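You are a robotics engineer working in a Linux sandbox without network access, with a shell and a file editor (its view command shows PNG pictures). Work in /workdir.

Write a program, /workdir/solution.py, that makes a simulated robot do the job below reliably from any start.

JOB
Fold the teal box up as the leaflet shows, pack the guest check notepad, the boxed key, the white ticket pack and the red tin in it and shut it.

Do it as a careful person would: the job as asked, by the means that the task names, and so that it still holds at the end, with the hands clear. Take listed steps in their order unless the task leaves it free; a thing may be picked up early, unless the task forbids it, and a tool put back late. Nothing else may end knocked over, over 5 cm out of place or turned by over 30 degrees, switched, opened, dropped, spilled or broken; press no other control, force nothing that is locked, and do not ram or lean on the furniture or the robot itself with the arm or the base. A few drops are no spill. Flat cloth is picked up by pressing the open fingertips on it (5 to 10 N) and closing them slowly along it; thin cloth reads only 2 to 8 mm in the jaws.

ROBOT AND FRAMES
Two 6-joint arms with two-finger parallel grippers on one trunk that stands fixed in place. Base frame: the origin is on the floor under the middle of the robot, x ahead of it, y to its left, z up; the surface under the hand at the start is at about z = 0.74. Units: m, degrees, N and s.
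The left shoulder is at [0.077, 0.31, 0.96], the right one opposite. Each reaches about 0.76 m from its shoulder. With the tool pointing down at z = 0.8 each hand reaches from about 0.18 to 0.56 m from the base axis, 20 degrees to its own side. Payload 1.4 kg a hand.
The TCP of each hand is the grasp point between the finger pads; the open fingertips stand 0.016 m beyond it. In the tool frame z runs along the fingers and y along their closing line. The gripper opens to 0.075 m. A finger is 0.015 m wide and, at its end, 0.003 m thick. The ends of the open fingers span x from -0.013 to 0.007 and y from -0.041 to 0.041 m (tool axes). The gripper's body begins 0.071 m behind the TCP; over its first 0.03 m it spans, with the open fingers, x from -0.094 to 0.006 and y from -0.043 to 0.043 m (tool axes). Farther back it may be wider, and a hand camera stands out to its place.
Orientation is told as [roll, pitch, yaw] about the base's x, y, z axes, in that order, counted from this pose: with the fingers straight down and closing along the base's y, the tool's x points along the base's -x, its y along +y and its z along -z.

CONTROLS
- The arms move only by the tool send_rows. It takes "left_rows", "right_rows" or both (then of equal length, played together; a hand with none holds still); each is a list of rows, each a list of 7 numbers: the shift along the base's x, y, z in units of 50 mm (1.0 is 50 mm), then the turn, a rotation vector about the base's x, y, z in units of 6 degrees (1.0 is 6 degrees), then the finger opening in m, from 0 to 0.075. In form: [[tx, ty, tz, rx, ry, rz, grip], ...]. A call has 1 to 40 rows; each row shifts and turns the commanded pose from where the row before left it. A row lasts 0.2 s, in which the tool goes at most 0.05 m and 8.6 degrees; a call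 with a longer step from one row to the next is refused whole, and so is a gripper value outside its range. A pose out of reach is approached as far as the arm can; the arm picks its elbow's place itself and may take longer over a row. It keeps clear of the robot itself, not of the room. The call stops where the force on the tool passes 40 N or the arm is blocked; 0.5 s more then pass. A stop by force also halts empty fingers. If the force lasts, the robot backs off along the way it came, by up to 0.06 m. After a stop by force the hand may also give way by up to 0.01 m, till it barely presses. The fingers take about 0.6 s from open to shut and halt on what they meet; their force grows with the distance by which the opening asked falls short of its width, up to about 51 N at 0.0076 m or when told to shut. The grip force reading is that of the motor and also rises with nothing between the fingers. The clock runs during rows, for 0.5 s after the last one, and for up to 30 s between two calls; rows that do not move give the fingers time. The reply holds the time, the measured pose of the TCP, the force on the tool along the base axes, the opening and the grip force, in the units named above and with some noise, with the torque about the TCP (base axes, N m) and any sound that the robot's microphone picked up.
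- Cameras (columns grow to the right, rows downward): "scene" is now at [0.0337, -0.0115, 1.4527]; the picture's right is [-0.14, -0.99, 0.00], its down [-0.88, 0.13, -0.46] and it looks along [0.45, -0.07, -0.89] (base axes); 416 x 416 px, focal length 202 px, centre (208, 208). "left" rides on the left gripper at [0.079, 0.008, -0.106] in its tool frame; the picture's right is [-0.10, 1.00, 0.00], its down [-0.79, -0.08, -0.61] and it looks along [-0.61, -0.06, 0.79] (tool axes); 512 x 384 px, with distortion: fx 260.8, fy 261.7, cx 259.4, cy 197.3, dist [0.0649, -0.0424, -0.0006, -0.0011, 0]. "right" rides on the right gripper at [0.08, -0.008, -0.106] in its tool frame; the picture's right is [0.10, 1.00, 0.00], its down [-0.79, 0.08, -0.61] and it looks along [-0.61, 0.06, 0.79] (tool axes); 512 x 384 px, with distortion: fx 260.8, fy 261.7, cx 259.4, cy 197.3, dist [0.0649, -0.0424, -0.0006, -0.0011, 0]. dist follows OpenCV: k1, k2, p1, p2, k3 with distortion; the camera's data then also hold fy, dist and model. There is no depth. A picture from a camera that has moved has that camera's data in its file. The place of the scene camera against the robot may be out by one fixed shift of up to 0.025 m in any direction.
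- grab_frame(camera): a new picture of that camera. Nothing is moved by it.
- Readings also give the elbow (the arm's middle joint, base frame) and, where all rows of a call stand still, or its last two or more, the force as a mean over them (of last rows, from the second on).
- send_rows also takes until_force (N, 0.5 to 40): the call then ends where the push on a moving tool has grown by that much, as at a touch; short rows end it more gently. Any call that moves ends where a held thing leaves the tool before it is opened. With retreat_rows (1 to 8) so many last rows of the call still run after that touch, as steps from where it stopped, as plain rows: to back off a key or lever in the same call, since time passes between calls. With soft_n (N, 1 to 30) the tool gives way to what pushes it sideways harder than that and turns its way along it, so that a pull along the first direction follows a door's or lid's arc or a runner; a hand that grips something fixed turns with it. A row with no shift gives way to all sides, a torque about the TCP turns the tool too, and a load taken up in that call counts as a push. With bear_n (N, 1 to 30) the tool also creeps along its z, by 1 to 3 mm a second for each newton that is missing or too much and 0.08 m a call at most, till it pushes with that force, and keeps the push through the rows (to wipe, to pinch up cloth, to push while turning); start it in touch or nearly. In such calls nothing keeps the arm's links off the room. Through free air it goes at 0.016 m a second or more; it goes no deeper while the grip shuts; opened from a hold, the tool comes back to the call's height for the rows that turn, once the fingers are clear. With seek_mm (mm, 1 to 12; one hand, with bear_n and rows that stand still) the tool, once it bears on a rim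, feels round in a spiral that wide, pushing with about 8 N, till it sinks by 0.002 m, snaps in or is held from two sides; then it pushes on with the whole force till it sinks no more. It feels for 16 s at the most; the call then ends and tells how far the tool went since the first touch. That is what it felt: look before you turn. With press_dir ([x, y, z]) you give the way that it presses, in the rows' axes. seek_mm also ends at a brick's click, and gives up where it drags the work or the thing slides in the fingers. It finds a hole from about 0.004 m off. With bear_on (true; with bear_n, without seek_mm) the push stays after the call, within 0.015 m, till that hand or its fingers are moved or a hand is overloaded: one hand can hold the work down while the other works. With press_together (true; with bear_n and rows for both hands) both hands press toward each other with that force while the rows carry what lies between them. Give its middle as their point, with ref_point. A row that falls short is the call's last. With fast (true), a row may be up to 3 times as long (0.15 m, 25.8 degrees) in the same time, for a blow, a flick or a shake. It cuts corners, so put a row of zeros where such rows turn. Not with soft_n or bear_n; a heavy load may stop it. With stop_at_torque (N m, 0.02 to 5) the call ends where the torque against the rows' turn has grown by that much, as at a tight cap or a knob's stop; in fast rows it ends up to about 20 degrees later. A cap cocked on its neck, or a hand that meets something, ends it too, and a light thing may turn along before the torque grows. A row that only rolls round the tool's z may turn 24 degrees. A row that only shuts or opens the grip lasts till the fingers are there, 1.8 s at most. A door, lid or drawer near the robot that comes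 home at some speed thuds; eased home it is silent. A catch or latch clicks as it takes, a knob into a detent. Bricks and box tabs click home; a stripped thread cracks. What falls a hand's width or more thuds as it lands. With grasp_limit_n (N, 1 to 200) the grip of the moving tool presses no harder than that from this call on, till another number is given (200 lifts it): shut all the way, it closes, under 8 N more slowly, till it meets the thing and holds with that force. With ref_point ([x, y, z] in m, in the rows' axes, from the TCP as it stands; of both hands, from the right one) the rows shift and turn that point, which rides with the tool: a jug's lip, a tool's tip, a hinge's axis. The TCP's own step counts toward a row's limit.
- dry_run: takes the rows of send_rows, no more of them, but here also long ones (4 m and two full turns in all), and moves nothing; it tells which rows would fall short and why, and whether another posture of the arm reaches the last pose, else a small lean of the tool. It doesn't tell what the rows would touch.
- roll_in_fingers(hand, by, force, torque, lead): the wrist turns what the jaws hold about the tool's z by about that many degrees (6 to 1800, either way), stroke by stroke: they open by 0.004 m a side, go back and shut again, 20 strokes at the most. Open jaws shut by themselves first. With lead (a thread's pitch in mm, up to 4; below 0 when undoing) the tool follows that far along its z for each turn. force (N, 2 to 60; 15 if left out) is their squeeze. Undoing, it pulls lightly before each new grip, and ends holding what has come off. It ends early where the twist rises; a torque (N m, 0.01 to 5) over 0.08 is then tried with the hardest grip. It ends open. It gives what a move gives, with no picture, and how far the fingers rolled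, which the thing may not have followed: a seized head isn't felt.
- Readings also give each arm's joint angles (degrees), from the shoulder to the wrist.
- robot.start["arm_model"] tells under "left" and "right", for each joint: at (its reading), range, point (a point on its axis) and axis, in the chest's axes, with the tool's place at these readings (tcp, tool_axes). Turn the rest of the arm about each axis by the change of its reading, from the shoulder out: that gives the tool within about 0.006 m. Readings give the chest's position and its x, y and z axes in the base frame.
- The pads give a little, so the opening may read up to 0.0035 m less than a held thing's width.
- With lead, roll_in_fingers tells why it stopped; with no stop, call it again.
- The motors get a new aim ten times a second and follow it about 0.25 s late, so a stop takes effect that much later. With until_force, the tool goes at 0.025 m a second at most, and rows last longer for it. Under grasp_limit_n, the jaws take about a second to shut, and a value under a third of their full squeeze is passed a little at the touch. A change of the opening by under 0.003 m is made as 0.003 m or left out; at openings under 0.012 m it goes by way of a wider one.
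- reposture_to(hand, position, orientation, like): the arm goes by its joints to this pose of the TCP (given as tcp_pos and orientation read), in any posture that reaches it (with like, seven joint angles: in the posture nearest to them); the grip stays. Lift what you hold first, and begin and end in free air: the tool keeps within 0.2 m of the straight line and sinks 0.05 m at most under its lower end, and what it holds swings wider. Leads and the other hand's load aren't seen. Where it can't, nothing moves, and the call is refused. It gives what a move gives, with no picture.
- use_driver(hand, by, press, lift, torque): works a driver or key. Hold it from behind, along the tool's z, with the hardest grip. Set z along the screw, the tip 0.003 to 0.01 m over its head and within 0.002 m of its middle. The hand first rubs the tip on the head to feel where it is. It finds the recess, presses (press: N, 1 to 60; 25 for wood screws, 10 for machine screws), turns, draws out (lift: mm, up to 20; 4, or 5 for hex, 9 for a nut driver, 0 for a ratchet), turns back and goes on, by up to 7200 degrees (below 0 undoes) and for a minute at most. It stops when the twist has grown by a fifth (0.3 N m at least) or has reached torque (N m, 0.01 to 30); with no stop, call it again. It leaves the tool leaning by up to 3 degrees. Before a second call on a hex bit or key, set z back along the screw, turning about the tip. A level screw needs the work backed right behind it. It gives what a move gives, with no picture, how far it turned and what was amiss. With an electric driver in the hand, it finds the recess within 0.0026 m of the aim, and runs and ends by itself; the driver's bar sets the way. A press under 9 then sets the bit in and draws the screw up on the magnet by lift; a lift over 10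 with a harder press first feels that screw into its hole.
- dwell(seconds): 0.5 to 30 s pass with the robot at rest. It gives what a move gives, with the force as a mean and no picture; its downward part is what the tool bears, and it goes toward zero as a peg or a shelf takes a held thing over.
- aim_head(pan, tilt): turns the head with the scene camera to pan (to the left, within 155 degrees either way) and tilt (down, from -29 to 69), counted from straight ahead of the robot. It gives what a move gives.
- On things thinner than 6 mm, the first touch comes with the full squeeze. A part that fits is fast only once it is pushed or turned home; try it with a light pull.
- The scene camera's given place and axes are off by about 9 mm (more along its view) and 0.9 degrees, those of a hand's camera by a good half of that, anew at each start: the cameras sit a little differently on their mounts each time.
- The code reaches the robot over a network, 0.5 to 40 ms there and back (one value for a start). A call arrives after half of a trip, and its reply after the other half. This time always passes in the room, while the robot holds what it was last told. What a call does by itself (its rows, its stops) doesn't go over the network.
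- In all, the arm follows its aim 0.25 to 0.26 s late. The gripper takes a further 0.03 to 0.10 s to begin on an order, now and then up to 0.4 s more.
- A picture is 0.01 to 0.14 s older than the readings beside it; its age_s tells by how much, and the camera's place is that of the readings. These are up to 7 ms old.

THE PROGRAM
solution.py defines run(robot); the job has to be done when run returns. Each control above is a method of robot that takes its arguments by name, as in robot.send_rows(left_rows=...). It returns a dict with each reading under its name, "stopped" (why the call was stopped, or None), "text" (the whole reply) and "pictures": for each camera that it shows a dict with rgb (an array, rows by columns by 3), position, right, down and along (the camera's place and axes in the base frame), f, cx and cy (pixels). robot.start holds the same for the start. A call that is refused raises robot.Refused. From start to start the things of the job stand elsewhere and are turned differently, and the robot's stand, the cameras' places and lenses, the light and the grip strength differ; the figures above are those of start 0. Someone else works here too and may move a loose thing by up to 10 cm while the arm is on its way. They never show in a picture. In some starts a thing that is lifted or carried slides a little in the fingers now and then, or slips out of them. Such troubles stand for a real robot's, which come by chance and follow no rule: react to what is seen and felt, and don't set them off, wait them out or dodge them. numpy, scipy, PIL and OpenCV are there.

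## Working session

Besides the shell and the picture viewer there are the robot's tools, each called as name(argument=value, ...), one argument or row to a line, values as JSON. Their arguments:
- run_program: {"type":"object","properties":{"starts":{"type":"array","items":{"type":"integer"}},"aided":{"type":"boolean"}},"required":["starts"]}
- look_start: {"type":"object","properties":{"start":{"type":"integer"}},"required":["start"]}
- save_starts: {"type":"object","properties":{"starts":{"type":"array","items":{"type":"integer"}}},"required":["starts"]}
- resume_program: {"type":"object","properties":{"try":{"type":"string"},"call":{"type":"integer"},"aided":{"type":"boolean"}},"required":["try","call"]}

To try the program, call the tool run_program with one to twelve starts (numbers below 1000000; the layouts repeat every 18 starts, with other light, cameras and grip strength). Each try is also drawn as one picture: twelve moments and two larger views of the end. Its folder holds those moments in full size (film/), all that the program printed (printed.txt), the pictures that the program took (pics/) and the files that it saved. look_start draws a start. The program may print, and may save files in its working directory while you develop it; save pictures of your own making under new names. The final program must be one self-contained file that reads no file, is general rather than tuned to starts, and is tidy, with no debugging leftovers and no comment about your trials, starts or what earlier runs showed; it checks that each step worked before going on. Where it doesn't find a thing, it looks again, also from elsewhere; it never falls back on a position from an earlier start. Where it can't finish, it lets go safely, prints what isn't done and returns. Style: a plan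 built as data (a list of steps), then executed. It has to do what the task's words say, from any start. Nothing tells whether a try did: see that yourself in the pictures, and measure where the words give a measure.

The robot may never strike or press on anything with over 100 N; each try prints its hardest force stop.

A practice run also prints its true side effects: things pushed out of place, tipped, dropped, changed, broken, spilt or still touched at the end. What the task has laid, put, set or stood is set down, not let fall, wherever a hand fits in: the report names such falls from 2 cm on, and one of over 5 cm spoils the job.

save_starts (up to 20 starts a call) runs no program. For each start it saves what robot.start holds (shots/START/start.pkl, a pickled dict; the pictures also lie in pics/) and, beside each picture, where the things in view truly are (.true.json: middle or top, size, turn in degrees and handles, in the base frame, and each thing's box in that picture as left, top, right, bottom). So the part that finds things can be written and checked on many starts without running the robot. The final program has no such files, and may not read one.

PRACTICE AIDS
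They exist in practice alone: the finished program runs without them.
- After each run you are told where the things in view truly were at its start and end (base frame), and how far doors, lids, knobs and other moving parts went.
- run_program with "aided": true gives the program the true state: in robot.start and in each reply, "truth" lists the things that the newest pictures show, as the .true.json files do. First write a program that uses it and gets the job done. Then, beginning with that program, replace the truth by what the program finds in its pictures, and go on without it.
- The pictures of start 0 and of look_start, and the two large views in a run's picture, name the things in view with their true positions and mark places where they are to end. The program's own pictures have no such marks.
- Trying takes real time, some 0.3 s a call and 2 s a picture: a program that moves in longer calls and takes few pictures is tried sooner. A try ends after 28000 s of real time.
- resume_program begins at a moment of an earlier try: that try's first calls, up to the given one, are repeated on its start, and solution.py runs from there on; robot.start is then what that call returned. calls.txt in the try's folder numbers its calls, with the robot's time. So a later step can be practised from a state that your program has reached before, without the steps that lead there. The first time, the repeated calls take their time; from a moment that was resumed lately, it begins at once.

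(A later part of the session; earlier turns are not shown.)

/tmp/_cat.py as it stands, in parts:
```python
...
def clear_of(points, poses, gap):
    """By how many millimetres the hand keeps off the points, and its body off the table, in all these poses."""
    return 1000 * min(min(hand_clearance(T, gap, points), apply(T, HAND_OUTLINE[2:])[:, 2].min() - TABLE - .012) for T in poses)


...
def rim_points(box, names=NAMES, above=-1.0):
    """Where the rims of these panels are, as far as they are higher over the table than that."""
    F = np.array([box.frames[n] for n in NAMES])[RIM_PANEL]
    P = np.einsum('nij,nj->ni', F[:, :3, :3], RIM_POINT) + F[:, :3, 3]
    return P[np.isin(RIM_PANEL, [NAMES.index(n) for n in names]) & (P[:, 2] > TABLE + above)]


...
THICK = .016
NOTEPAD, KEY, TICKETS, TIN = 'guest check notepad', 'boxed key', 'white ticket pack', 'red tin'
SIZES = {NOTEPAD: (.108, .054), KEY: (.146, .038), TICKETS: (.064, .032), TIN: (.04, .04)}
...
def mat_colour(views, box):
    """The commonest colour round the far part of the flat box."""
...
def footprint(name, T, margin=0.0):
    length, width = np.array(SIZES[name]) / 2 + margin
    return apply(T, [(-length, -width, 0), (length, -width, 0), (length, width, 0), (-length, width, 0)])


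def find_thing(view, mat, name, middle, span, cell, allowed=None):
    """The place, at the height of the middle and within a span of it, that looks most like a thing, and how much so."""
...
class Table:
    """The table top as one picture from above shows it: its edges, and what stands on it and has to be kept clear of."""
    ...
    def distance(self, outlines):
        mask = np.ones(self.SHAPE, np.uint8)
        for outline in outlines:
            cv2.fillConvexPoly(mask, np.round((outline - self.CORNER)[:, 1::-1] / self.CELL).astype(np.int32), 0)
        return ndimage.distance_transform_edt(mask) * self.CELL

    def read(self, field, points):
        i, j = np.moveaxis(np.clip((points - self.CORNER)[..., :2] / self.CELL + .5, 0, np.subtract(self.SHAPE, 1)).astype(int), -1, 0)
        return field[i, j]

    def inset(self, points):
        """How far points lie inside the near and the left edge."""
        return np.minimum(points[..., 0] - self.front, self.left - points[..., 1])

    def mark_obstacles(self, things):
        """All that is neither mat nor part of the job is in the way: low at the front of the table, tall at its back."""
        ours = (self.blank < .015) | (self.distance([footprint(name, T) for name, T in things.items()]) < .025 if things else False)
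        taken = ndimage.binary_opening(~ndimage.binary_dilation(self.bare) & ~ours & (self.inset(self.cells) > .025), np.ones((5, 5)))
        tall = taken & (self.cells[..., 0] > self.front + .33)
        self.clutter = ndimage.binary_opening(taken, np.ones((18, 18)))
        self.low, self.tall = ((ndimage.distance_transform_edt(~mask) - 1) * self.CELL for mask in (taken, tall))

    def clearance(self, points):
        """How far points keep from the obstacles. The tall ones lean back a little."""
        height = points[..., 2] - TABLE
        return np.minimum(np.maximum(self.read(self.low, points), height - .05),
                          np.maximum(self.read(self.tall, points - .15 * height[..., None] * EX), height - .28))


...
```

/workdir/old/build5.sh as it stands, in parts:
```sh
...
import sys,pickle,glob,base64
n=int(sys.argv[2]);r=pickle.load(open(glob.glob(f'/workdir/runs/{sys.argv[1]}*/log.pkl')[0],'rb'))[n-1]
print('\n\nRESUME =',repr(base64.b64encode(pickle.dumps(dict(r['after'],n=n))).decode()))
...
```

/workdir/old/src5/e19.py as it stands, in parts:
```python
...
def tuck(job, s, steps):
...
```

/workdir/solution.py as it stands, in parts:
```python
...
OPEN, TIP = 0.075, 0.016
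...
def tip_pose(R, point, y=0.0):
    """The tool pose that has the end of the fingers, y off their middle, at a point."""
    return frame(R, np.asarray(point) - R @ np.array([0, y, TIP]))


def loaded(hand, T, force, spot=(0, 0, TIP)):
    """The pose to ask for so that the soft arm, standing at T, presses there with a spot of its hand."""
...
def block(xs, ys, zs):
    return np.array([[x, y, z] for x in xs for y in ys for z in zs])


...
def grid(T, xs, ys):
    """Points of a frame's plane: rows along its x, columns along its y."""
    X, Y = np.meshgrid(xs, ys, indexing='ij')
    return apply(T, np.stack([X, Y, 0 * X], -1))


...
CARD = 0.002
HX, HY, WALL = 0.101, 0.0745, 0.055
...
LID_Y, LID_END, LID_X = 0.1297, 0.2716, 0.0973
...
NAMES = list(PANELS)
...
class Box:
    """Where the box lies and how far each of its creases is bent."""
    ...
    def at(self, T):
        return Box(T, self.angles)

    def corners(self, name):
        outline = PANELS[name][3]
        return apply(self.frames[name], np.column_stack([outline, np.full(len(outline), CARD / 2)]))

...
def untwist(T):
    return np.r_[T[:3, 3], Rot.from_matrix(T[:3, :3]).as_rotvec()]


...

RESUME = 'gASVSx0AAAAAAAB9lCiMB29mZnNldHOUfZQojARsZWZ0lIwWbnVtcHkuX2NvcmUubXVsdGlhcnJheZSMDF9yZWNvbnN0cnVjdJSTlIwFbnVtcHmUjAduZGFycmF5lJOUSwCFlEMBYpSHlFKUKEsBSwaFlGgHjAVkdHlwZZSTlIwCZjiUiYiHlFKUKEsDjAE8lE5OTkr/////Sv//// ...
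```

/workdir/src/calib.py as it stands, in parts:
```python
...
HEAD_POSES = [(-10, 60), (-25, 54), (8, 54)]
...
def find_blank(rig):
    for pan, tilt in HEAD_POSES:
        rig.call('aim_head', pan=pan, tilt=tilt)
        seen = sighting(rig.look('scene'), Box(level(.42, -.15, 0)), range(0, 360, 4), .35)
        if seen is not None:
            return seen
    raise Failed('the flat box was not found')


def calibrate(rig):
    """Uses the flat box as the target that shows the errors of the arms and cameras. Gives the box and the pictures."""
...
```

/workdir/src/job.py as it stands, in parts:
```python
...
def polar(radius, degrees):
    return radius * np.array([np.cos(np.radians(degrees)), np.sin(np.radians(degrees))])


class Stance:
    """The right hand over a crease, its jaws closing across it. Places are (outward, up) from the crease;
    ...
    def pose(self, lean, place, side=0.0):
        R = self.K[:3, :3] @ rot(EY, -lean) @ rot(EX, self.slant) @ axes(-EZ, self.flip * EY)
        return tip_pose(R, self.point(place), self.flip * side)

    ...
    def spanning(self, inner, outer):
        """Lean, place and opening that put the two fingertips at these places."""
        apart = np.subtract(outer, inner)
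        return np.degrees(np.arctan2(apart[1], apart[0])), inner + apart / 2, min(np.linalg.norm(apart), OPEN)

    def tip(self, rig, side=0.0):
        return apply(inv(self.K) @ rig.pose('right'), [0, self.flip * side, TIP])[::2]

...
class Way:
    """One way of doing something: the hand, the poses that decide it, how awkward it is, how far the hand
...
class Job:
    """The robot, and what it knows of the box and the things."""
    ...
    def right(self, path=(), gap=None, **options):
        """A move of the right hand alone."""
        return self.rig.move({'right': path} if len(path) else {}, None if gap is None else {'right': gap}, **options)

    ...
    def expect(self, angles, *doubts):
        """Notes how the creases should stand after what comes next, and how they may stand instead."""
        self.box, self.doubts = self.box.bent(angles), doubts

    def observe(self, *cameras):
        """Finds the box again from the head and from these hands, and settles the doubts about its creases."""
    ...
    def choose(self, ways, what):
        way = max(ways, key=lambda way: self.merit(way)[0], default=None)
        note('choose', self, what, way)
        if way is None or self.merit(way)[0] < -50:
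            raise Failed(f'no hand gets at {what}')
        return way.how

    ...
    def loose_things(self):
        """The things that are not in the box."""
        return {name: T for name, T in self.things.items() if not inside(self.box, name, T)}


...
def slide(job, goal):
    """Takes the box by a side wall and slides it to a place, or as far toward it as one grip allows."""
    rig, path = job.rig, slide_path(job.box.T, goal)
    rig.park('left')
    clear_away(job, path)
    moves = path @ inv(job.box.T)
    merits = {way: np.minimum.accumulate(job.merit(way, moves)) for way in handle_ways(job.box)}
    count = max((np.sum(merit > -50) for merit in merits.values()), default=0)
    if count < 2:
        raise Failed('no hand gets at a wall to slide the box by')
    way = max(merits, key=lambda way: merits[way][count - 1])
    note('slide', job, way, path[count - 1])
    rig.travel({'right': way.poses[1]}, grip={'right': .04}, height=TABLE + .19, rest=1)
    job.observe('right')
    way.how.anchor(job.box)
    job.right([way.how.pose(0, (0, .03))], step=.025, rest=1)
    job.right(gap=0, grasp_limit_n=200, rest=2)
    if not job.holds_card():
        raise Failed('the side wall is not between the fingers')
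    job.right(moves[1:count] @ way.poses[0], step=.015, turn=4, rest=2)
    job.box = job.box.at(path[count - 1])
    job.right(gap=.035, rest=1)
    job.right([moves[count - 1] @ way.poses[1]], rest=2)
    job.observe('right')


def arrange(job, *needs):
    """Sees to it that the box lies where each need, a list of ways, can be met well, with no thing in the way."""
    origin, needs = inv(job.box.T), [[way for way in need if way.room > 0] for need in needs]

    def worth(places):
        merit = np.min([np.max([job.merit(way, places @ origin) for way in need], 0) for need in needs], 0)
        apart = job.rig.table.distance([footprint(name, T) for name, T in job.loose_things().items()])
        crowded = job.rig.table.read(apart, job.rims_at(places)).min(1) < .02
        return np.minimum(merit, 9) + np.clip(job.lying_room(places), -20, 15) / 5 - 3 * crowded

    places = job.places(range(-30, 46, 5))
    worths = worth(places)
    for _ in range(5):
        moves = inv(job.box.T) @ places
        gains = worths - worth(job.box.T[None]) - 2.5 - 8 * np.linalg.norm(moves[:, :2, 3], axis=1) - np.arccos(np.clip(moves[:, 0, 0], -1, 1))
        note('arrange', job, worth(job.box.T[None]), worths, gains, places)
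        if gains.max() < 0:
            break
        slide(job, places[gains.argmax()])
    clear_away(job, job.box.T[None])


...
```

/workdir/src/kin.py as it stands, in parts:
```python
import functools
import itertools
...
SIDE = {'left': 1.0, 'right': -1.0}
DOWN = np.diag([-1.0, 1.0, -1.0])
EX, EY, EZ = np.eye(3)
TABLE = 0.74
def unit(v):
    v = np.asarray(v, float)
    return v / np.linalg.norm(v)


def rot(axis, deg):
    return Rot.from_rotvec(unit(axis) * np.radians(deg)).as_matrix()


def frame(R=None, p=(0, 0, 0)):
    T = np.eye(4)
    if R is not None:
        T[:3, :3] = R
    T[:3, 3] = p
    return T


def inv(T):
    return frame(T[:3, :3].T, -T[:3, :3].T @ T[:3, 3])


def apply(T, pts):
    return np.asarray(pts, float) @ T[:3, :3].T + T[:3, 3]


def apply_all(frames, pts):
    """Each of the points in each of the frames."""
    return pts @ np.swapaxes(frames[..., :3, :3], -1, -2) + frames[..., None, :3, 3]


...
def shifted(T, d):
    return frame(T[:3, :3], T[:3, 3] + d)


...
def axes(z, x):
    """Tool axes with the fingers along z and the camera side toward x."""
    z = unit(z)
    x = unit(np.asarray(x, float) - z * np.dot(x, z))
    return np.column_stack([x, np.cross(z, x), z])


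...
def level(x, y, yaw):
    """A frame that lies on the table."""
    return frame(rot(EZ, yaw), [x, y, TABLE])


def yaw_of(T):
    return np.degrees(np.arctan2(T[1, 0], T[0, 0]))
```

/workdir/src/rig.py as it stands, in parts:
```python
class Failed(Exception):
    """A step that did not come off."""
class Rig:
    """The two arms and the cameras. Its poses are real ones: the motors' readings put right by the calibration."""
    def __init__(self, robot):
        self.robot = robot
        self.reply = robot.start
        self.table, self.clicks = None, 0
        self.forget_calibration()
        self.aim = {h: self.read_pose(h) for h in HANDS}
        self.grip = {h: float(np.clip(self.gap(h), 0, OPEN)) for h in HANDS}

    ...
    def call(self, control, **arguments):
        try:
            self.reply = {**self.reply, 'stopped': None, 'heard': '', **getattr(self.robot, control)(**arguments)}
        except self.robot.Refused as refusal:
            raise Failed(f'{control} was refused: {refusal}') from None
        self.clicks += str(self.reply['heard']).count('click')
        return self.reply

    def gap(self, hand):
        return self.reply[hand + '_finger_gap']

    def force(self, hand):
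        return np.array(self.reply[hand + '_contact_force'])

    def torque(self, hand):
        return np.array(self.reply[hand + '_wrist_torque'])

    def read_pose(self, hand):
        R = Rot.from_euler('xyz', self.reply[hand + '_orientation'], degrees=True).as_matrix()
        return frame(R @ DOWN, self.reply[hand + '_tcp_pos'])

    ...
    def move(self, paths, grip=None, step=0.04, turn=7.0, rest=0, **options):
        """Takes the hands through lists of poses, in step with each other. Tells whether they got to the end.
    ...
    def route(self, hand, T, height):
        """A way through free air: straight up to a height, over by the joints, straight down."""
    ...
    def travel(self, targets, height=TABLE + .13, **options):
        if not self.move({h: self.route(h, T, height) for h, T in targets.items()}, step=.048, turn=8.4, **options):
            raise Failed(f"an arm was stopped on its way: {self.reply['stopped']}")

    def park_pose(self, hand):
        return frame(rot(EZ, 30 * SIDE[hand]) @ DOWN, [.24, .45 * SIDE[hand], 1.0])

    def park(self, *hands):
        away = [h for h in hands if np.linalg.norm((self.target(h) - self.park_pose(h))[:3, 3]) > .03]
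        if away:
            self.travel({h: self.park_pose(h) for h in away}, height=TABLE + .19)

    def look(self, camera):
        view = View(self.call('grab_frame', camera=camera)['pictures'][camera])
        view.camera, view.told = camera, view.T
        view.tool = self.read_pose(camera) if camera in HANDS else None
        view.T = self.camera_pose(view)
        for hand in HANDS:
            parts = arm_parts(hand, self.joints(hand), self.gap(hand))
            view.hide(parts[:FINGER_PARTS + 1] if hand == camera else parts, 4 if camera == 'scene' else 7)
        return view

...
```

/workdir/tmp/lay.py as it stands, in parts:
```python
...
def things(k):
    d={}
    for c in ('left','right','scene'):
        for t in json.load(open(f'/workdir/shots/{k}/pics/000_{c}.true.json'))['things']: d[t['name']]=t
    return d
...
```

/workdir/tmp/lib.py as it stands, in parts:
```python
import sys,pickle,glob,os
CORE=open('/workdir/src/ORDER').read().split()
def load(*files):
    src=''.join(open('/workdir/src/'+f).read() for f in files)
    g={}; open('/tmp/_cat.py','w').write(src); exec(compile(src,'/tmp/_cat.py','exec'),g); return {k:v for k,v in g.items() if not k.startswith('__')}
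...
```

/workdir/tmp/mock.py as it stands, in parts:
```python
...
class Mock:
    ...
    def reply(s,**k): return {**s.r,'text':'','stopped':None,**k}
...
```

```bash
cd /workdir && cat > src/pack.py <<'E'


# Where the things go: two on the floor of the box, the small ones on top of them.
SLOTS = {NOTEPAD: (0, .033, CARD), KEY: (0, -.025, CARD), TICKETS: (0, -.025, CARD + THICK), TIN: (0, .033, CARD + THICK)}


def top_points(name):
    length, width = SIZES[name]
    return block(np.linspace(-.5, .5, int(length / .01) + 2) * length, np.linspace(-.5, .5, 4) * width, (THICK,))


def inside(box, name, T):
    x, y, _ = apply(inv(box.T), T[:3, 3])
    return box.angles['front'] > 80 and abs(x) < HX and abs(y) < HY


def stowed(box, name, T):
    """Whether a thing lies in the tray and leaves room for the wings and the flap."""
    x, y, _ = apply(inv(box.T) @ T, top_points(name)).T
    return inside(box, name, T) and abs(x).max() < .092 and -.061 < y.min() and y.max() < HY + .004


def spot(job, name, view, middle, span):
    """Looks for a thing near a point, on the table and in the tray. Notes where it is, and tells whether it was seen."""
    table, mat, box = job.rig.table, job.mats[view.camera], job.box
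    cell = .003 if view.camera == 'scene' else .002

    def in_tray(points):
        return (abs(apply(inv(box.T), points)[..., :2]) < (HX - .012, HY - .012)).all(-1) & (box.angles['front'] > 80)

    def on_table(points):
        return (table.inset(points) > -.005) & ~table.read(table.clutter, points) & ~in_tray(points)

    finds = [find_thing(view, mat, name, np.array([*middle[:2], TABLE]), span, cell, on_table)]
    if box.angles['front'] > 80:
        T, score = find_thing(view, mat, name, box.T[:3, 3] + SLOTS[name][2] * EZ, HX, cell, in_tray)
        finds.append((T, score + .25))
    T, score = max(finds, key=lambda find: find[1])
    note('spot', job, name, view, finds)
    if score > .75:
        job.things[name] = T
    return score > .75


def locate(job, name):
    """Finds a thing anywhere on the table, from one pose of the head after the other."""
    rig = job.rig
    rig.park(*HANDS)
    for pan, tilt in HEAD_POSES:
        rig.aim_head(pan, tilt)
        if spot(job, name, rig.look('scene'), (.48, -.08), .42):
            return job.things[name]
    raise Failed(f'the {name} was not found')


def grip_ways(name, hand):
    """The ways to take a thing across its width, in its own frame."""
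    spare = max(SIZES[name][0] / 2 - .022, 0)
    for slant, along, spin in itertools.product((0, 10, -10, 20, -20, 30), {0, -spare / 2, spare / 2}, range(0, 360, 30 if name == TIN else 180)):
        G = tip_pose(rot(EZ, spin) @ rot(EY, -slant) @ DOWN, [along, 0, .002 + .007 * np.sin(np.radians(abs(slant)))])
        yield Way(slant, hand, [G, shifted(G, .06 * EZ)], abs(slant) / 5 + 200 * abs(along))


def drag_ways(hand):
    """The ways to set the fingertips on a thing's top, in its own frame."""
    for slant, spin in itertools.product((10, 25, 35, 42, 48), range(0, 360, 15)):
        G = tip_pose(rot(EZ, spin) @ rot(EY, -slant) @ DOWN, [0, 0, THICK + .003])
        yield Way(slant, hand, [G, shifted(G, .06 * EZ)], slant / 5)


def around(job, name):
    """Points of the box and of the other things."""
    return np.vstack([rim_points(job.box, above=.008)] + [apply(T, top_points(n)) for n, T in job.things.items() if n != name])


def open_spots(job, name, box_places, margin):
    """Places on the table for a thing that keep off the other things and off the box at all these places."""
    table = job.rig.table
    spots = np.array([level(x, y, yaw) for x in np.arange(table.front + .04, .62, .025)
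                      for y in np.arange(-.16, table.left - .03, .025) for yaw in range(0, 360, 30)])
    points = apply_all(spots, top_points(name))
    taken = table.distance([job.box.at(T).corners(n) for T in box_places for n in NAMES] + [footprint(n, T) for n, T in job.things.items() if n != name])
    return spots[(table.read(taken, points).min(1) > margin) & (table.inset(points).min(1) > .015) & (table.clearance(points).min(1) > .02)]


def plan_carry(job, name, goals, worths):
    """The best way to carry a thing to one of the goals, and that goal; or None."""
    start, points, width = job.things[name], around(job, name), SIZES[name][1]
    options = []
    for way in (way for hand in HANDS for way in grip_ways(name, hand) if len(goals)):
        first = job.merit(way, start[None])[0]
        if first > -50 and clear_of(points, start @ way.poses, opening(name)) > 0:
            merits = np.minimum(job.merit(way, goals), first) + worths
            options += [(merits[k], way, goals[k]) for k in np.argsort(-merits)[:6] if merits[k] > -50]
    for merit, way, goal in sorted(options, key=lambda option: -option[0]):
        if clear_of(points, [shifted(goal @ way.poses[0], z * EZ) for z in (0, .03, .06)], width + .006) > -4:
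            note('carry', job, name, merit, way, goal)
            return way, goal


def opening(name):
    return min(SIZES[name][1] + .024, OPEN)


def fly(job, hand, T, **options):
    """Takes a hand to a pose, as low as the box lets it."""
    rims = rim_points(job.box)
    track = np.array(job.rig.route(hand, T, TABLE + .07))[:, :2, 3]
    near = np.linalg.norm(rims[:, None, :2] - track, axis=2).min(1) < .13
    job.rig.travel({hand: T}, height=rims[near, 2].max(initial=TABLE + .025) + .05, rest=2, **options)


def approach(job, name, way, gap):
    """Brings the hand over a thing and looks again. Gives the pose to go down to, or None if the thing is no longer there."""
    rig, hand, before = job.rig, way.hand, job.things[name]
    rig.park(*(other for other in HANDS if other != hand))
    fly(job, hand, before @ way.poses[1], grip={hand: gap})
    if not spot(job, name, rig.look(hand), before[:3, 3], .12):
        return None
    change = inv(before) @ job.things[name]
    turn = 0 if name == TIN else (yaw_of(change) + 90) % 180 - 90
    if np.linalg.norm(change[:2, 3]) > .04 or abs(turn) > 15:
        return None
    ahead = unit(way.poses[0][:3, 0] * (1, 1, 0))
    doubtful = np.clip(np.dot(change[:3, 3], ahead), *np.array([-.001, .001]) * abs(way.how))
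    job.things[name] = before @ frame(rot(EZ, turn), change[:3, 3] - doubtful * ahead)
    return job.things[name] @ way.poses[0]


def lower(job, hand, T, beyond):
    job.rig.move({hand: [shifted(T, .015 * EZ)]}, step=.025)
    job.rig.move({hand: [shifted(T, -beyond * EZ)]}, step=.006, rest=2)


def set_down(job, name, way, goal):
    rig, hand, T = job.rig, way.hand, goal @ way.poses[0]
    fly(job, hand, shifted(T, .06 * EZ))
    if rig.gap(hand) < SIZES[name][1] - .006:
        return False
    lower(job, hand, T, .006)
    rig.move({}, grip={hand: min(rig.gap(hand) + .009, OPEN)}, rest=1)
    job.things[name] = goal
    rig.move({hand: [shifted(T, z * EZ) for z in (.02, .09)]}, step=.03, rest=2)
    return spot(job, name, rig.look(hand), goal[:3, 3], .08)


def carry(job, name, way, goal):
    """Picks a thing up and sets it down at the goal. Tells whether it is known where the thing lies afterwards."""
    rig, hand, width = job.rig, way.hand, SIZES[name][1]
    T = approach(job, name, way, opening(name))
    if T is None:
        return False
    start = job.things[name]
    rig.move({hand: [shifted(T, .05 * EZ)]})
    lower(job, hand, T, .002)
    rig.move({}, grip={hand: 0}, grasp_limit_n=25, rest=2)
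    if abs(rig.gap(hand) - width + .001) > .005:
        rig.move({}, grip={hand: opening(name)}, rest=1)
        return False
    try:
        return set_down(job, name, way, goal)
    except Failed:
        if abs(rig.gap(hand) - width + .001) < .005:
            set_down(job, name, way, start)
        raise


def drag(job, name):
    """Draws a thing that no hand can grip, with the fingertips on its top, to where one can."""
    rig, table, start = job.rig, job.rig.table, job.things[name]
    taken = table.distance([job.box.corners(n) for n in NAMES] + [footprint(n, T) for n, T in job.things.items() if n != name])
    goals = np.array([shifted(start, [*polar(far, bearing), 0]) for far in (.03, .06, .09, .12, .16) for bearing in range(0, 360, 15)])
    swept = np.concatenate([apply_all(start + share * (goals - start), top_points(name)) for share in (.33, .66, 1)], axis=1)
    room = np.minimum(table.read(taken, swept).min(1), table.clearance(swept[:, -len(top_points(name)):]).min(1))
    worths = np.max([job.merit(way, goals) for hand in HANDS for way in grip_ways(name, hand)], 0) + 300 * np.minimum(room, .025)
    worths -= 20 * np.linalg.norm((goals - start)[:, :2, 3], axis=1) + 100 * (table.inset(goals[:, :3, 3]) < .04)
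    goal = goals[worths.argmax()]
    ways = [Way(way, way.hand, [*start @ way.poses, goal @ way.poses[0]], way.cost, clear_of(around(job, name), start @ way.poses, .016))
            for hand in HANDS for way in drag_ways(hand)]
    way = job.choose(ways, f'the {name}')
    T = approach(job, name, way, .016)
    if T is not None:
        lower(job, way.hand, T, .003)
        path = [shifted(T, share * (goal - start)[:3, 3] - .003 * EZ) for share in np.linspace(0, 1, 6)]
        rig.move({way.hand: [loaded(way.hand, P, -7 * EZ) for P in path]}, step=.012, rest=1)
        rig.move({way.hand: [shifted(path[-1], z * EZ) for z in (.003, .07)]})
    return False


def shift_thing(job, name, *choices):
    """Carries a thing to the first choice of (goals, their worths) that can be reached, or else draws it nearer."""
    plan = next(filter(None, (plan_carry(job, name, *choice()) for choice in choices)), None)
    if not (carry(job, name, *plan) if plan else drag(job, name)):
        locate(job, name)


def clear_away(job, box_places, margin):
    """Sets aside the things that lie on the box or too near it at any of these places."""
    table = job.rig.table
    swept = table.distance([job.box.at(T).corners(n) for T in box_places for n in NAMES])

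    def in_the_way(name):
        return name in job.loose_things() and table.read(swept, apply(job.things[name], top_points(name))).min() < margin

    def aside():
        spots = open_spots(job, name, [job.box.T, *box_places], .03)
        return spots, 60 * np.minimum(table.read(swept, spots[:, :3, 3]), .12) - 10 * np.linalg.norm((spots - job.things[name])[:, :2, 3], axis=1)

    for name in filter(in_the_way, SLOTS):
        locate(job, name)
        for _ in range(4):
            if in_the_way(name):
                shift_thing(job, name, aside)
        job.rig.park(*HANDS)
        job.observe()


def slots(box, name):
    return np.array([box.T @ frame(rot(EZ, turn), SLOTS[name]) for turn in range(0, 360, 30 if name == TIN else 180)])


def pack_ways(box, name):
    return [Way(way, 'right', slot @ way.poses, way.cost) for slot in slots(box, name) for way in grip_ways(name, 'right') if way.cost < 3]


def pack(job, name):
    """Puts a thing in the box, by way of a place between the arms if the hand that reaches it does not reach the box."""
    def home():
        return slots(job.box, name), 0

    def between():
        spots = open_spots(job, name, [job.box.T], .035)
        spots = spots[spots[:, 1, 3] < .13]
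        ways = {way.how for way in pack_ways(job.box, name) if job.merit(way)[0] > 0}
        onward = np.max([np.full(len(spots), -99)] + [job.merit(way, spots) for way in ways], 0)
        tall = rim_points(job.box, above=.03)
        return spots, onward + 100 * np.minimum(np.linalg.norm(spots[:, None, :2, 3] - tall[:, :2], axis=2).min(1), .15)

    locate(job, name)
    job.observe()
    for _ in range(8):
        if stowed(job.box, name, job.things[name]):
            return
        shift_thing(job, name, home, between)
    raise Failed(f'the {name} did not get into the box')
E
cat > src/shut.py <<'E'


LID = LID_END - LID_Y
SHUT = {'back': 89, 'lid': 91, 'flap': 88}
AJAR = {'back': 84, 'lid': 60}


def on_lid(lid, radius, down=0.0, flap=90, back=90):
    """(outward, up) from the front wall's crease: a spot on the lid's outside, or so far down the flap's."""
    way = 180 - back - lid
    place = np.array([-2 * HY, 0]) + polar(LID_Y - HY, 180 - back) + polar(radius, way)
    return place + (polar(down, way - flap) + polar(CARD / 2, way - flap + 90) if down else polar(CARD / 2, way + 90))


def push_path(s, box):
    """One fingertip goes down behind the lid and pushes it up and over, till the flap nears the front wall."""
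    if box.angles['back'] > 60:
        return [s.pose(5, on_lid(63, .122) + (0, up), -OPEN / 2) for up in (.06, 0)]
    behind = on_lid(0, LID, back=box.angles['back']) - (.015, .015)
    way = [(45, 2, .125, 15), (65, 4, .122, 15), (88, 8, .122, 10), (90, 30, .122, 8), (90, 48, .122, 5), (90, 63, .122, 5)]
    return [s.pose(15, behind + (0, up), -OPEN / 2) for up in (.06, 0)] + [s.pose(lean, on_lid(lid, r, back=back), -OPEN / 2) for back, lid, r, lean in way]


def tuck_path(s, box):
    """One fingertip stays on the lid while the other bends the flap in, leads it behind the front wall and lets go."""
    way = [(63, .119, 45, .034), (63, .116, 62, .036), (63, .112, 85, .036), (63, .108, 110, .032),
           (64, .106, 124, .030), (72, .106, 124, .028), (80, .106, 118, .022)]
    if box.angles['flap'] < 45:
        way.insert(0, (63, .122, 10, .036))
    tips = [(on_lid(63, .122), on_lid(63, .122) + polar(OPEN, 5))]
    tips += [(on_lid(lid, r), on_lid(lid, LID, down, flap)) for lid, r, flap, down in way]
    tips += [(on_lid(80, .106), outer) for outer in ((.003, .068), (.02, .086))]
    spans = [s.spanning(*pair) for a, b in zip(tips, tips[1:]) for pair in np.linspace(a, b, 5)[1:]]
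    return [s.pose(lean, place) for lean, place, _ in spans], [gap for _, _, gap in spans]


def shut_ways(box):
    for slant, flip in itertools.product((0, 15, -15, 25, -25, 32), (1, -1)):
        s = Stance(box, 'front', 0, slant, flip)
        yield Way(s, 'right', push_path(s, box) + tuck_path(s, box)[0][::2], abs(slant) / 5)


def brace_ways(box):
    """The left hand's fingertips behind the back wall, so that the box cannot give way."""
    for lean, flip in itertools.product((45, 50, 53, 38), (1, -1)):
        point = apply(box.T, [0, HY + .001 + .006 * np.cos(np.radians(lean)), .04])
        T = tip_pose(box.T[:3, :3] @ rot(EX, -lean) @ axes(-EZ, flip * EY), point)
        poses = [shifted(T, box.T[:3, :3] @ [0, .035, .015]), T]
        yield Way(poses, 'left', poses, abs(lean - 50) / 10 + (flip < 0))


def lay_ready(job):
    """Lays the box where it can be both packed and shut."""
    arrange(job, pack_ways(job.box, KEY), shut_ways(job.box), brace_ways(job.box))


def shut(job):
    rig = job.rig
    if job.box.angles['lid'] > 82:
        return
    rig.park('left')
    s = job.choose(shut_ways(job.box), 'the lid')
    path, (tuck, gaps) = push_path(s, job.box), tuck_path(s, job.box)
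    rig.travel({'right': path[0]}, grip={'right': OPEN}, height=TABLE + .2)
    job.expect(AJAR, {'back': 70, 'lid': 30}, {**AJAR, 'flap': 25}, SHUT)
    job.right(path[1:], step=.015, rest=1)
    trace(job, s, 'pushed', True)
    away, behind = job.choose(brace_ways(job.box), 'the back wall')
    rig.travel({'left': away}, grip={'left': .06}, height=TABLE + .08)
    rig.move({'left': [behind]}, step=.015, rest=1)
    for k in range(0, len(tuck), 4):
        job.right(tuck[k:k + 4], gaps[k:k + 4], rest=2, grasp_limit_n=200)
        trace(job, s, 'tuck', True)
    lowering = [s.pose(12, on_lid(lid, .106), -gaps[-1] / 2) for lid in (84, 91)]
    job.right(lowering, step=.005, rest=2)
    rig.call('dwell', seconds=15)
    trace(job, s, 'lowered', True)
    job.right([shifted(lowering[-1], up * EZ) for up in (.01, .09)], step=.01, rest=2)
    rig.move({'left': [away]})
    rig.park('left')
    rig.call('dwell', seconds=10)
    job.observe('right')
    rig.park('right')
    if job.box.angles['lid'] < 82:
        raise Failed('the lid did not stay shut')
E
cat > src/plan.py <<'E'


def survey(job):
    """Calibrates on the flat box, then maps the table and finds the things."""
    rig = job.rig
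    job.box, views = calibrate(rig)
    job.mats = {camera: mat_colour(views[camera], job.box) for camera in views}
    rig.table = Table(views['scene'][-1], job.mats['scene'], job.box)
    for name in SLOTS:
        if not spot(job, name, views['scene'][-1], (.48, 0), .36):
            locate(job, name)
    rig.table.mark_obstacles(job.things)


def let_go(job):
    """Opens the hands where they are, draws them back from the work and parks them."""
    rig = job.rig
    for hand in ('right', 'left'):
        if rig.pose(hand)[2, 3] < TABLE + .17:
            rig.move({hand: [rig.pose(hand)]}, grip={hand: min(rig.gap(hand) + .02, OPEN)}, rest=2)
            back = rig.pose(hand) @ frame(None, -.03 * EZ)
            rig.move({hand: [back, shifted(back, .04 * EZ)]}, step=.02)
        try:
            rig.park(hand)
        except Failed:
            rig.call('reposture_to', hand=hand, position=rig.park_pose(hand)[:3, 3].tolist(), orientation=[0, 0, 30 * SIDE[hand]])
            rig.aim[hand] = rig.read_pose(hand)


PLAN = [('find the box and the things', survey, ()),
        ('fold up the sides', fold_sides, ()),
        ('loosen the inner wall', loosen_inner_wall, ()),
        ('turn in the ears', fold_ears, ()),
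        ('fold up the front wall and roll the inner wall over the ears', fold_front, ()),
        ('fold up the first wing', fold_panel, ('wing-',)),
        ('fold up the second wing', fold_panel, ('wing+',)),
        ('fold up the flap', fold_panel, ('flap',)),
        ('fold up the back wall', fold_back, ()),
        ('seat the front wall', seat_ridge, ()),
        ('lay the box ready for packing', lay_ready, ()),
        *((f'pack the {name}', pack, (name,)) for name in SLOTS),
        ('shut the lid', shut, ())]
ATTEMPTS = 4


def carry_out(job, step, arguments):
    """Does a step. After a failure the hands let go, the box is looked at anew and the step is tried again."""
    for attempt in range(ATTEMPTS):
        try:
            if attempt:
                let_go(job)
            if attempt and job.mats:
                job.observe()
            return step(job, *arguments)
        except Failed as failure:
            note('failed', job, failure)
            if attempt == ATTEMPTS - 1:
                raise


def run(robot):
    job = Job(robot)
    for k, (_, step, arguments) in enumerate(PLAN):
        try:
            carry_out(job, step, arguments)
        except Failed as failure:
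            print(f'Stopped: {failure}. Not done: ' + '; '.join(what for what, _, _ in PLAN[k:]) + '.')
            with contextlib.suppress(Failed):
                let_go(job)
            return
    print('The box is folded, packed and shut.')
E
cp src/dev.py old/dev6.py
cat > src/dev.py <<'E'


import pickle, time, traceback, sys, copy, base64
LOG, TRUE, STATE = [], {}, dict(step=0, shift=None, grip={})
OUT = open('dev.txt', 'w')
np.set_printoptions(precision=3, suppress=True, linewidth=200)
TN = {'front': 'front wall', 'top': 'wall top', 'inner': 'inner wall', 'back': 'back wall', 'lid': 'lid', 'flap': 'lid flap'}
for _n, _w in (('-', 'left'), ('+', 'right')):
    TN.update({'side' + _n: _w + ' side', 'wing' + _n: _w + ' lid wing', 'front ear' + _n: _w + ' front ear', 'back ear' + _n: _w + ' back ear'})
_call = Rig.call
LOOKING = True
JOB = None


def say(*a):
    print(f'#{len(LOG)}', *a, file=OUT, flush=True)


def snapshot():
    job = JOB
    if LOG and job:
        rig = job.rig
        LOG[-1]['after'] = dict(offsets=dict(rig.offsets), mounts=dict(rig.mounts), aim=copy.deepcopy(rig.aim), grip={**rig.grip, **STATE['grip']}, true=dict(TRUE),
                                box=job.box and (job.box.T, dict(job.box.angles)), doubts=job.doubts, mats=job.mats, things=dict(job.things),
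                                table=rig.table and dict(vars(rig.table)), head=rig.head, step=STATE['step'], shift=STATE['shift'])


def restore(job, a):
    rig = job.rig
    rig.offsets, rig.mounts, rig.aim, rig.grip, rig.head = a['offsets'], a['mounts'], dict(a['aim']), dict(a['grip']), a['head']
    job.box, job.doubts, job.mats, job.things = a['box'] and Box(*a['box']), a['doubts'], a['mats'], dict(a['things'])
    if a['table']:
        rig.table = Table.__new__(Table)
        vars(rig.table).update(a['table'])
        rig.table.cells = grid(frame(None, Table.CORNER), *(np.arange(n) * Table.CELL for n in Table.SHAPE))
    TRUE.update(a['true'])
    STATE.update(step=a['step'], shift=a['shift'])


def _logged(self, control, **kw):
    snapshot()
    try:
        r = _call(self, control, **kw)
    except Failed as e:
        say('  !! refused', str(e)[:250])
        raise
    for h in HANDS:
        if h + '_rows' in kw and control == 'send_rows':
            STATE['grip'][h] = kw[h + '_rows'][-1][6]
    rec = {k: v for k, v in r.items() if k not in ('pictures', 'truth', 'arm_model')}
    if control == 'grab_frame':
        for t in r.get('truth') or []:
            TRUE[t['name']] = t
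        rec.update(pictures={kw['camera']: r['pictures'][kw['camera']]}, true=dict(TRUE))
    f, stack = sys._getframe(1), []
    while f and len(stack) < 8:
        stack.append(f.f_code.co_name)
        f = f.f_back
    rec.update(control=control, args=kw, offsets=dict(self.offsets), mounts=dict(self.mounts), stack=stack)
    LOG.append(rec)
    if control == 'send_rows' and (r['stopped'] or 'out of reach' in r['text']):
        say('  ! stop', [s for s in stack if s not in ('send', 'move', 'right')][:3], (r['stopped'] or '')[:110], [l[:150] for l in r['text'].split('\n') if 'reach' in l or 'meet' in l])
    if r.get('heard'):
        say('  heard', r['heard'])
    return r


Rig.call = _logged


def true_box():
    b = TRUE.get('teal box')
    return b and Box(frame(rot(EZ, b['yaw']), [*b['centre'][:2], TABLE]), {n: TRUE.get('teal box ' + t, {}).get('now', 0.0) for n, t in TN.items()})


def true_thing(name):
    t = TRUE.get(name)
    return t and frame(rot(EZ, t['yaw'] + 90 * (t['size'][1] > t['size'][0])), [*t['centre'][:2], t['centre'][2] - THICK / 2])


def where(T):
    return f'({T[0, 3]:.3f},{T[1, 3]:.3f},{yaw_of(T):.0f})'


def told(job, way):
    how = way.how.how if isinstance(way.how, Way) else way.how[0] if isinstance(way.how, tuple) else way.how
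    text = f'{how.name} along {how.along:.3f} slant {how.slant} flip {how.flip}' if isinstance(how, Stance) else how if np.isscalar(how) else ''
    return f'{way.hand} {text} cost {way.cost:.1f} room {min(way.room, 99):.0f}'


def note(kind, job, *a):
    if kind == 'observe':
        cameras, fits, best = a
        box, t, text = fits[best][0], true_box(), ''
        if t:
            STATE['shift'] = box.T @ inv(t.T) if STATE['shift'] is None else STATE['shift']
            e = untwist(inv(STATE['shift'] @ t.T) @ box.T) * [1000, 1000, 1000, 57.3, 57.3, 57.3]
            text = f'err {e[[0, 1, 5]].round().astype(int)} '
        loose = set().union(*job.doubts)
        text += ' '.join(f'{n}:{job.box.angles[n]:.0f}>{box.angles[n]:.0f}' + (f'/{t.angles[n]:.0f}' if t else '') for n in box.angles
                         if n in loose or abs((t or box).angles[n] - job.box.angles[n]) > 7)
        say('  see', *cameras, where(box.T), 'shares', [round(float(s), 2) for _, s in fits], text)
    elif kind == 'choose':
        say(' choose', a[0], a[1] and f'{told(job, a[1])} merit {job.merit(a[1])[0]:.1f}')
    elif kind == 'slide':
        say(' slide', told(job, a[0]), where(job.box.T), '->', where(a[1]))
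    elif kind == 'arrange':
        now, worths, gains, places = a
        say(' arrange', sys._getframe(2).f_code.co_name, where(job.box.T), f'worth {now[0]:.1f} best {worths.max():.1f}', where(places[gains.argmax()]), f'gain {gains.max():.1f}')
    elif kind == 'spot':
        name, view, finds = a
        t = true_thing(name)
        if t is not None and STATE['shift'] is None and true_box():
            STATE['shift'] = job.box.T @ inv(true_box().T)
        say('  spot', name, view.camera, *(f'{where(T)} {s:.2f}' for T, s in finds), '' if t is None or STATE['shift'] is None else f'true {where(STATE["shift"] @ t)} z {t[2, 3]:.3f}')
    elif kind == 'carry':
        say(' carry', a[0], told(job, a[2]), f'merit {a[1]:.1f}', where(job.things[a[0]]), '->', where(a[3]))
    elif kind == 'failed':
        say('FAILED', a[0])
        print('failed', len(LOG), a[0])
    else:
        say(' ', kind, *a)


def trace(job, s, tag, look=False):
    rig = job.rig
    g = rig.gap('right')
    tips = np.r_[s.tip(rig, -g / 2), s.tip(rig, g / 2)] * 1000
    F = s.K[:3, :3].T @ rig.force('right')
    text = f"   {s.name} {tag} {tips.round().astype(int)} lean {s.lean(rig):.1f} gap {g * 1000:.1f} {rig.reply['right_grip_force']} F {F.round().astype(int)} {rig.torque('right') @ s.K[:3, 1]:.2f} "
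    if look and LOOKING and TRUE:
        rig.call('grab_frame', camera='right')
        t = true_box()
        text += ' '.join(f'{n}:{a:.0f}' for n, a in t.angles.items() if abs(a - job.box.angles[n]) > 4) + ' ' + where(t.T if STATE['shift'] is None else STATE['shift'] @ t.T)
    say(text)


def steps(job, first=None, last=None):
    for k in range(STATE['step'] if first is None else first, len(PLAN) if last is None else last + 1):
        what, step, arguments = PLAN[k]
        STATE['step'] = k
        say(f'STEP {k} {what}', f"t={job.rig.reply['clock']:.0f}")
        carry_out(job, step, arguments)
    print('done', len(LOG))


def main(job):
    steps(job)


def run(robot):
    global JOB
    job = JOB = Job(robot)
    if RESUME:
        import zlib
        r = pickle.loads(zlib.decompress(base64.b64decode(RESUME)))
        restore(job, r)
        LOG.extend({'control': 'none', 'text': ''} for _ in range(r['n']))
    try:
        main(job)
    except Failed as e:
        print('STOPPED in step', STATE['step'], e)
        say('STOPPED', e)
    except Exception:
        print(traceback.format_exc(limit=-3))
        say(traceback.format_exc())
    finally:
        snapshot()
        say('END', f"t={job.rig.reply['clock']:.0f}", job.rig.reply.get('stops so far'))
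        pickle.dump(LOG, open('log.pkl', 'wb'))
E
cat > build.sh <<'E'
#!/bin/bash
# build.sh [EXPERIMENT [RUN CALL [STEP]]]
cd /workdir/src; cat $(cat ORDER) dev.py $1 > ../solution.py
python3 - "$2" "$3" "$4" >> ../solution.py <<'P'
import sys,pickle,glob,base64,zlib,numpy as np
if sys.argv[1]:
    n=int(sys.argv[2]);a=dict(pickle.load(open(glob.glob(f'/workdir/runs/{sys.argv[1]}*/log.pkl')[0],'rb'))[n-1]['after'],n=n)
    if a['table']: a['table']={k:(v.astype(np.float16).astype(np.float32) if getattr(v,'ndim',0)==2 and v.dtype==float else v) for k,v in a['table'].items() if k!='cells'}
    if sys.argv[3]: a['step']=int(sys.argv[3])
    print('\n\nRESUME =',repr(base64.b64encode(zlib.compress(pickle.dumps(a))).decode()))
else: print('\n\nRESUME = None')
P
python3 -m py_compile ../solution.py
E
python3 - <<'E'
import re
p='/workdir/src/'
def sub(f,a,b):
    s=open(p+f).read(); assert a in s,(f,a); open(p+f,'w').write(s.replace(a,b))
sub('kin.py','import functools','import contextlib\nimport functools')
sub('rig.py',"self.table, self.clicks = None, 0","self.table, self.head, self.clicks = None, None, 0")
sub('rig.py',"    def look(self, camera):","""    def aim_head(self, pan, tilt):
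        if self.head != (pan, tilt):
            self.call('aim_head', pan=pan, tilt=tilt)
            self.head = (pan, tilt)

    def look(self, camera):""")
sub('calib.py',"rig.call('aim_head', pan=pan, tilt=tilt)","rig.aim_head(pan, tilt)")
sub('job.py',"clear_away(job, path)","clear_away(job, path, .01)")
sub('job.py',"clear_away(job, job.box.T[None])","clear_away(job, [job.box.T], .025)")
sub('job.py',"inside(self.box, name, T)","inside(self.box, T)")
sub('pack.py',"def inside(box, name, T)","def inside(box, T)")
sub('pack.py',"return inside(box, name, T) and","return inside(box, T) and")
E
cat > src/e_survey.py <<'E'


def main(job):
    steps(job, 0, 0)
E
./build.sh e_survey.py && python3 -m pyflakes solution.py 2>&1 | head; wc solution.py
```

```text
python3.13: No module named pyflakes
 2045 12536 95333 solution.py
```

```bash
cd /workdir && ./build.sh && cat > tmp/undefined.py <<'E'
"""names used but never defined in solution.py, and top-level names never used"""
import ast,builtins,sys
t=ast.parse(open(sys.argv[1] if len(sys.argv)>1 else '/workdir/solution.py').read())
d=set(dir(builtins));u=[]
for n in ast.walk(t):
    if isinstance(n,(ast.FunctionDef,ast.ClassDef)): d.add(n.name)
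    elif isinstance(n,ast.Name): (u.append if isinstance(n.ctx,ast.Load) else d.add)(n.id)
    elif isinstance(n,ast.arg): d.add(n.arg)
    elif isinstance(n,ast.alias): d.add((n.asname or n.name).split('.')[0])
    elif isinstance(n,ast.ExceptHandler) and n.name: d.add(n.name)
print('undefined',set(u)-d)
attrs={n.attr for n in ast.walk(t) if isinstance(n,ast.Attribute)}
top=[n.name for n in ast.walk(t) if isinstance(n,(ast.FunctionDef,ast.ClassDef))]+[x.id for n in t.body if isinstance(n,ast.Assign) for g in n.targets for x in ast.walk(g) if isinstance(x,ast.Name)]
print('unused',[n for n in top if n not in u and n not in attrs and not n.startswith('__')],'twice',{n for n in [m.name for m in t.body if hasattr(m,'name')] if [m.name for m in t.body if hasattr(m,'name')].count(n)>1})
E
python3 tmp/undefined.py
```

```text
undefined set()
unused ['run', 'run', 'on_plane'] twice {'run'}
```

run_program(
  starts=[0],
  aided=true,
)

```text
start 0: the program ran to its end; ended at 760 s after 442 calls; force stops 0; side effects: none; picture: runs/057_start0/film.png
truly, at the start (base frame, m): teal box middle [0.442, -0.293, 0.741], turned -3.0 degrees; guest check notepad middle [0.525, 0.176, 0.748], turned 109.0 degrees; teal box inside top [0.442, -0.292, 0.742], turned -3.0 degrees; boxed key middle [0.41, 0.143, 0.748], turned -101.0 degrees; white ticket pack middle [0.635, 0.149, 0.748], turned 20.0 degrees; red tin middle [0.408, 0.257, 0.748], turned 173.0 degrees; teal box left back ear middle [0.318, -0.186, 0.741], turned to 0.0 degrees (shut 90.0, open 0.0); teal box left lid wing middle [0.332, -0.084, 0.741], turned to 0.0 degrees (shut 90.0, open 0.0); teal box left side middle [0.313, -0.288, 0.741], turned to 0.0 degrees (shut 90.0, open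 0.0); teal box back wall middle [0.446, -0.191, 0.741], turned to -0.0 degrees (shut 90.0, open 0.0); teal box lid middle [0.451, -0.093, 0.741], turned to 0.0 degrees (shut 90.0, open 0.0); teal box left front ear middle [0.309, -0.389, 0.741], turned to -0.0 degrees (shut 90.0, open 0.0); teal box lid flap middle [0.455, 0.001, 0.741], turned to -0.0 degrees (shut 90.0, open 0.0); teal box front wall middle [0.437, -0.396, 0.741], turned to -0.0 degrees (shut 90.0, open 0.0); teal box right back ear middle [0.575, -0.198, 0.741], turned to 0.0 degrees (shut 90.0, open 0.0); teal box right lid wing middle [0.57, -0.095, 0.741], turned to 0.0 degrees (shut 90.0, open 0.0)
truly, at the end (base frame, m): teal box middle [0.441, -0.397, 0.741], turned 45.0 degrees; guest check notepad middle [0.525, 0.176, 0.748], turned 109.0 degrees; teal box inside top [0.44, -0.396, 0.742], turned 45.0 degrees; boxed key middle [0.384, 0.146, 0.748], turned -102.0 degrees; white ticket pack middle [0.635, 0.149, 0.748], turned 20.0 degrees; red tin middle [0.408, 0.257, 0.748], turned 173.0 degrees; teal box right lid wing middle [0.372, -0.176, 0.76], turned to 62.8 degrees (shut 90.0, open 0.0); teal box right back ear middle [0.438, -0.291, 0.769], turned to 80.9 degrees (shut 90.0, open 0.0); teal box lid middle [0.299, -0.255, 0.741], turned to 0.0 degrees (shut 90.0, open 0.0); teal box lid flap middle [0.232, -0.188, 0.741], turned to 0.6 degrees (shut 90.0, open 0.0); teal box back wall middle [0.369, -0.324, 0.741], turned to -0.0 degrees (shut 90.0, open 0.0); teal box right side middle [0.513, -0.325, 0.769], turned to 89.1 degrees (shut 90.0, open 0.0); teal box left lid wing middle [0.228, -0.321, 0.762], turned to 90.8 degrees (shut 90.0, open 0.0); teal box left back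 ear middle [0.336, -0.394, 0.769], turned to 81.4 degrees (shut 90.0, open 0.0); teal box wall top middle [0.493, -0.448, 0.796], turned to 88.3 degrees (shut 90.0, open 0.0); teal box inner wall middle [0.491, -0.446, 0.769], turned to 90.9 degrees (shut 90.0, open 0.0)
truly, parts that move: teal box left back ear turns from 90 (shut) to 0 (open) degrees: 0 at the start, -15.8 to 139.9 on the way, 81.4 at the end; teal box left lid wing turns from 90 (shut) to 0 (open) degrees: 0 at the start, 0 to 157.1 on the way, 90.8 at the end; teal box left side turns from 90 (shut) to 0 (open) degrees: 0 at the start, 0 to 148.1 on the way, 89.5 at the end; teal box back wall turns from 90 (shut) to 0 (open) degrees: -0 at the start, -1.1 to 0.5 on the way, -0 at the end; teal box lid turns from 90 (shut) to 0 (open) degrees: 0 at the start, -0.4 to 1.7 on the way, 0 at the end; teal box left front ear turns from 90 (shut) to 0 (open) degrees: -0 at the start, -15.4 to 138.8 on the way, 89.6 at the end; teal box lid flap turns from 90 (shut) to 0 (open) degrees: -0 at the start, -0 to 1.4 on the way, 0.6 at the end; teal box front wall turns from 90 (shut) to 0 (open) degrees: -0 at the start, -0.2 to 90.6 on the way, 89.5 at the end
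failed 369 the wing+ did not stay up
failed 390 the wing+ did not stay up
failed 421 the wing+ did not stay up
failed 442 the wing+ did not stay up
STOPPED in step 6 the wing+ did not stay up
```

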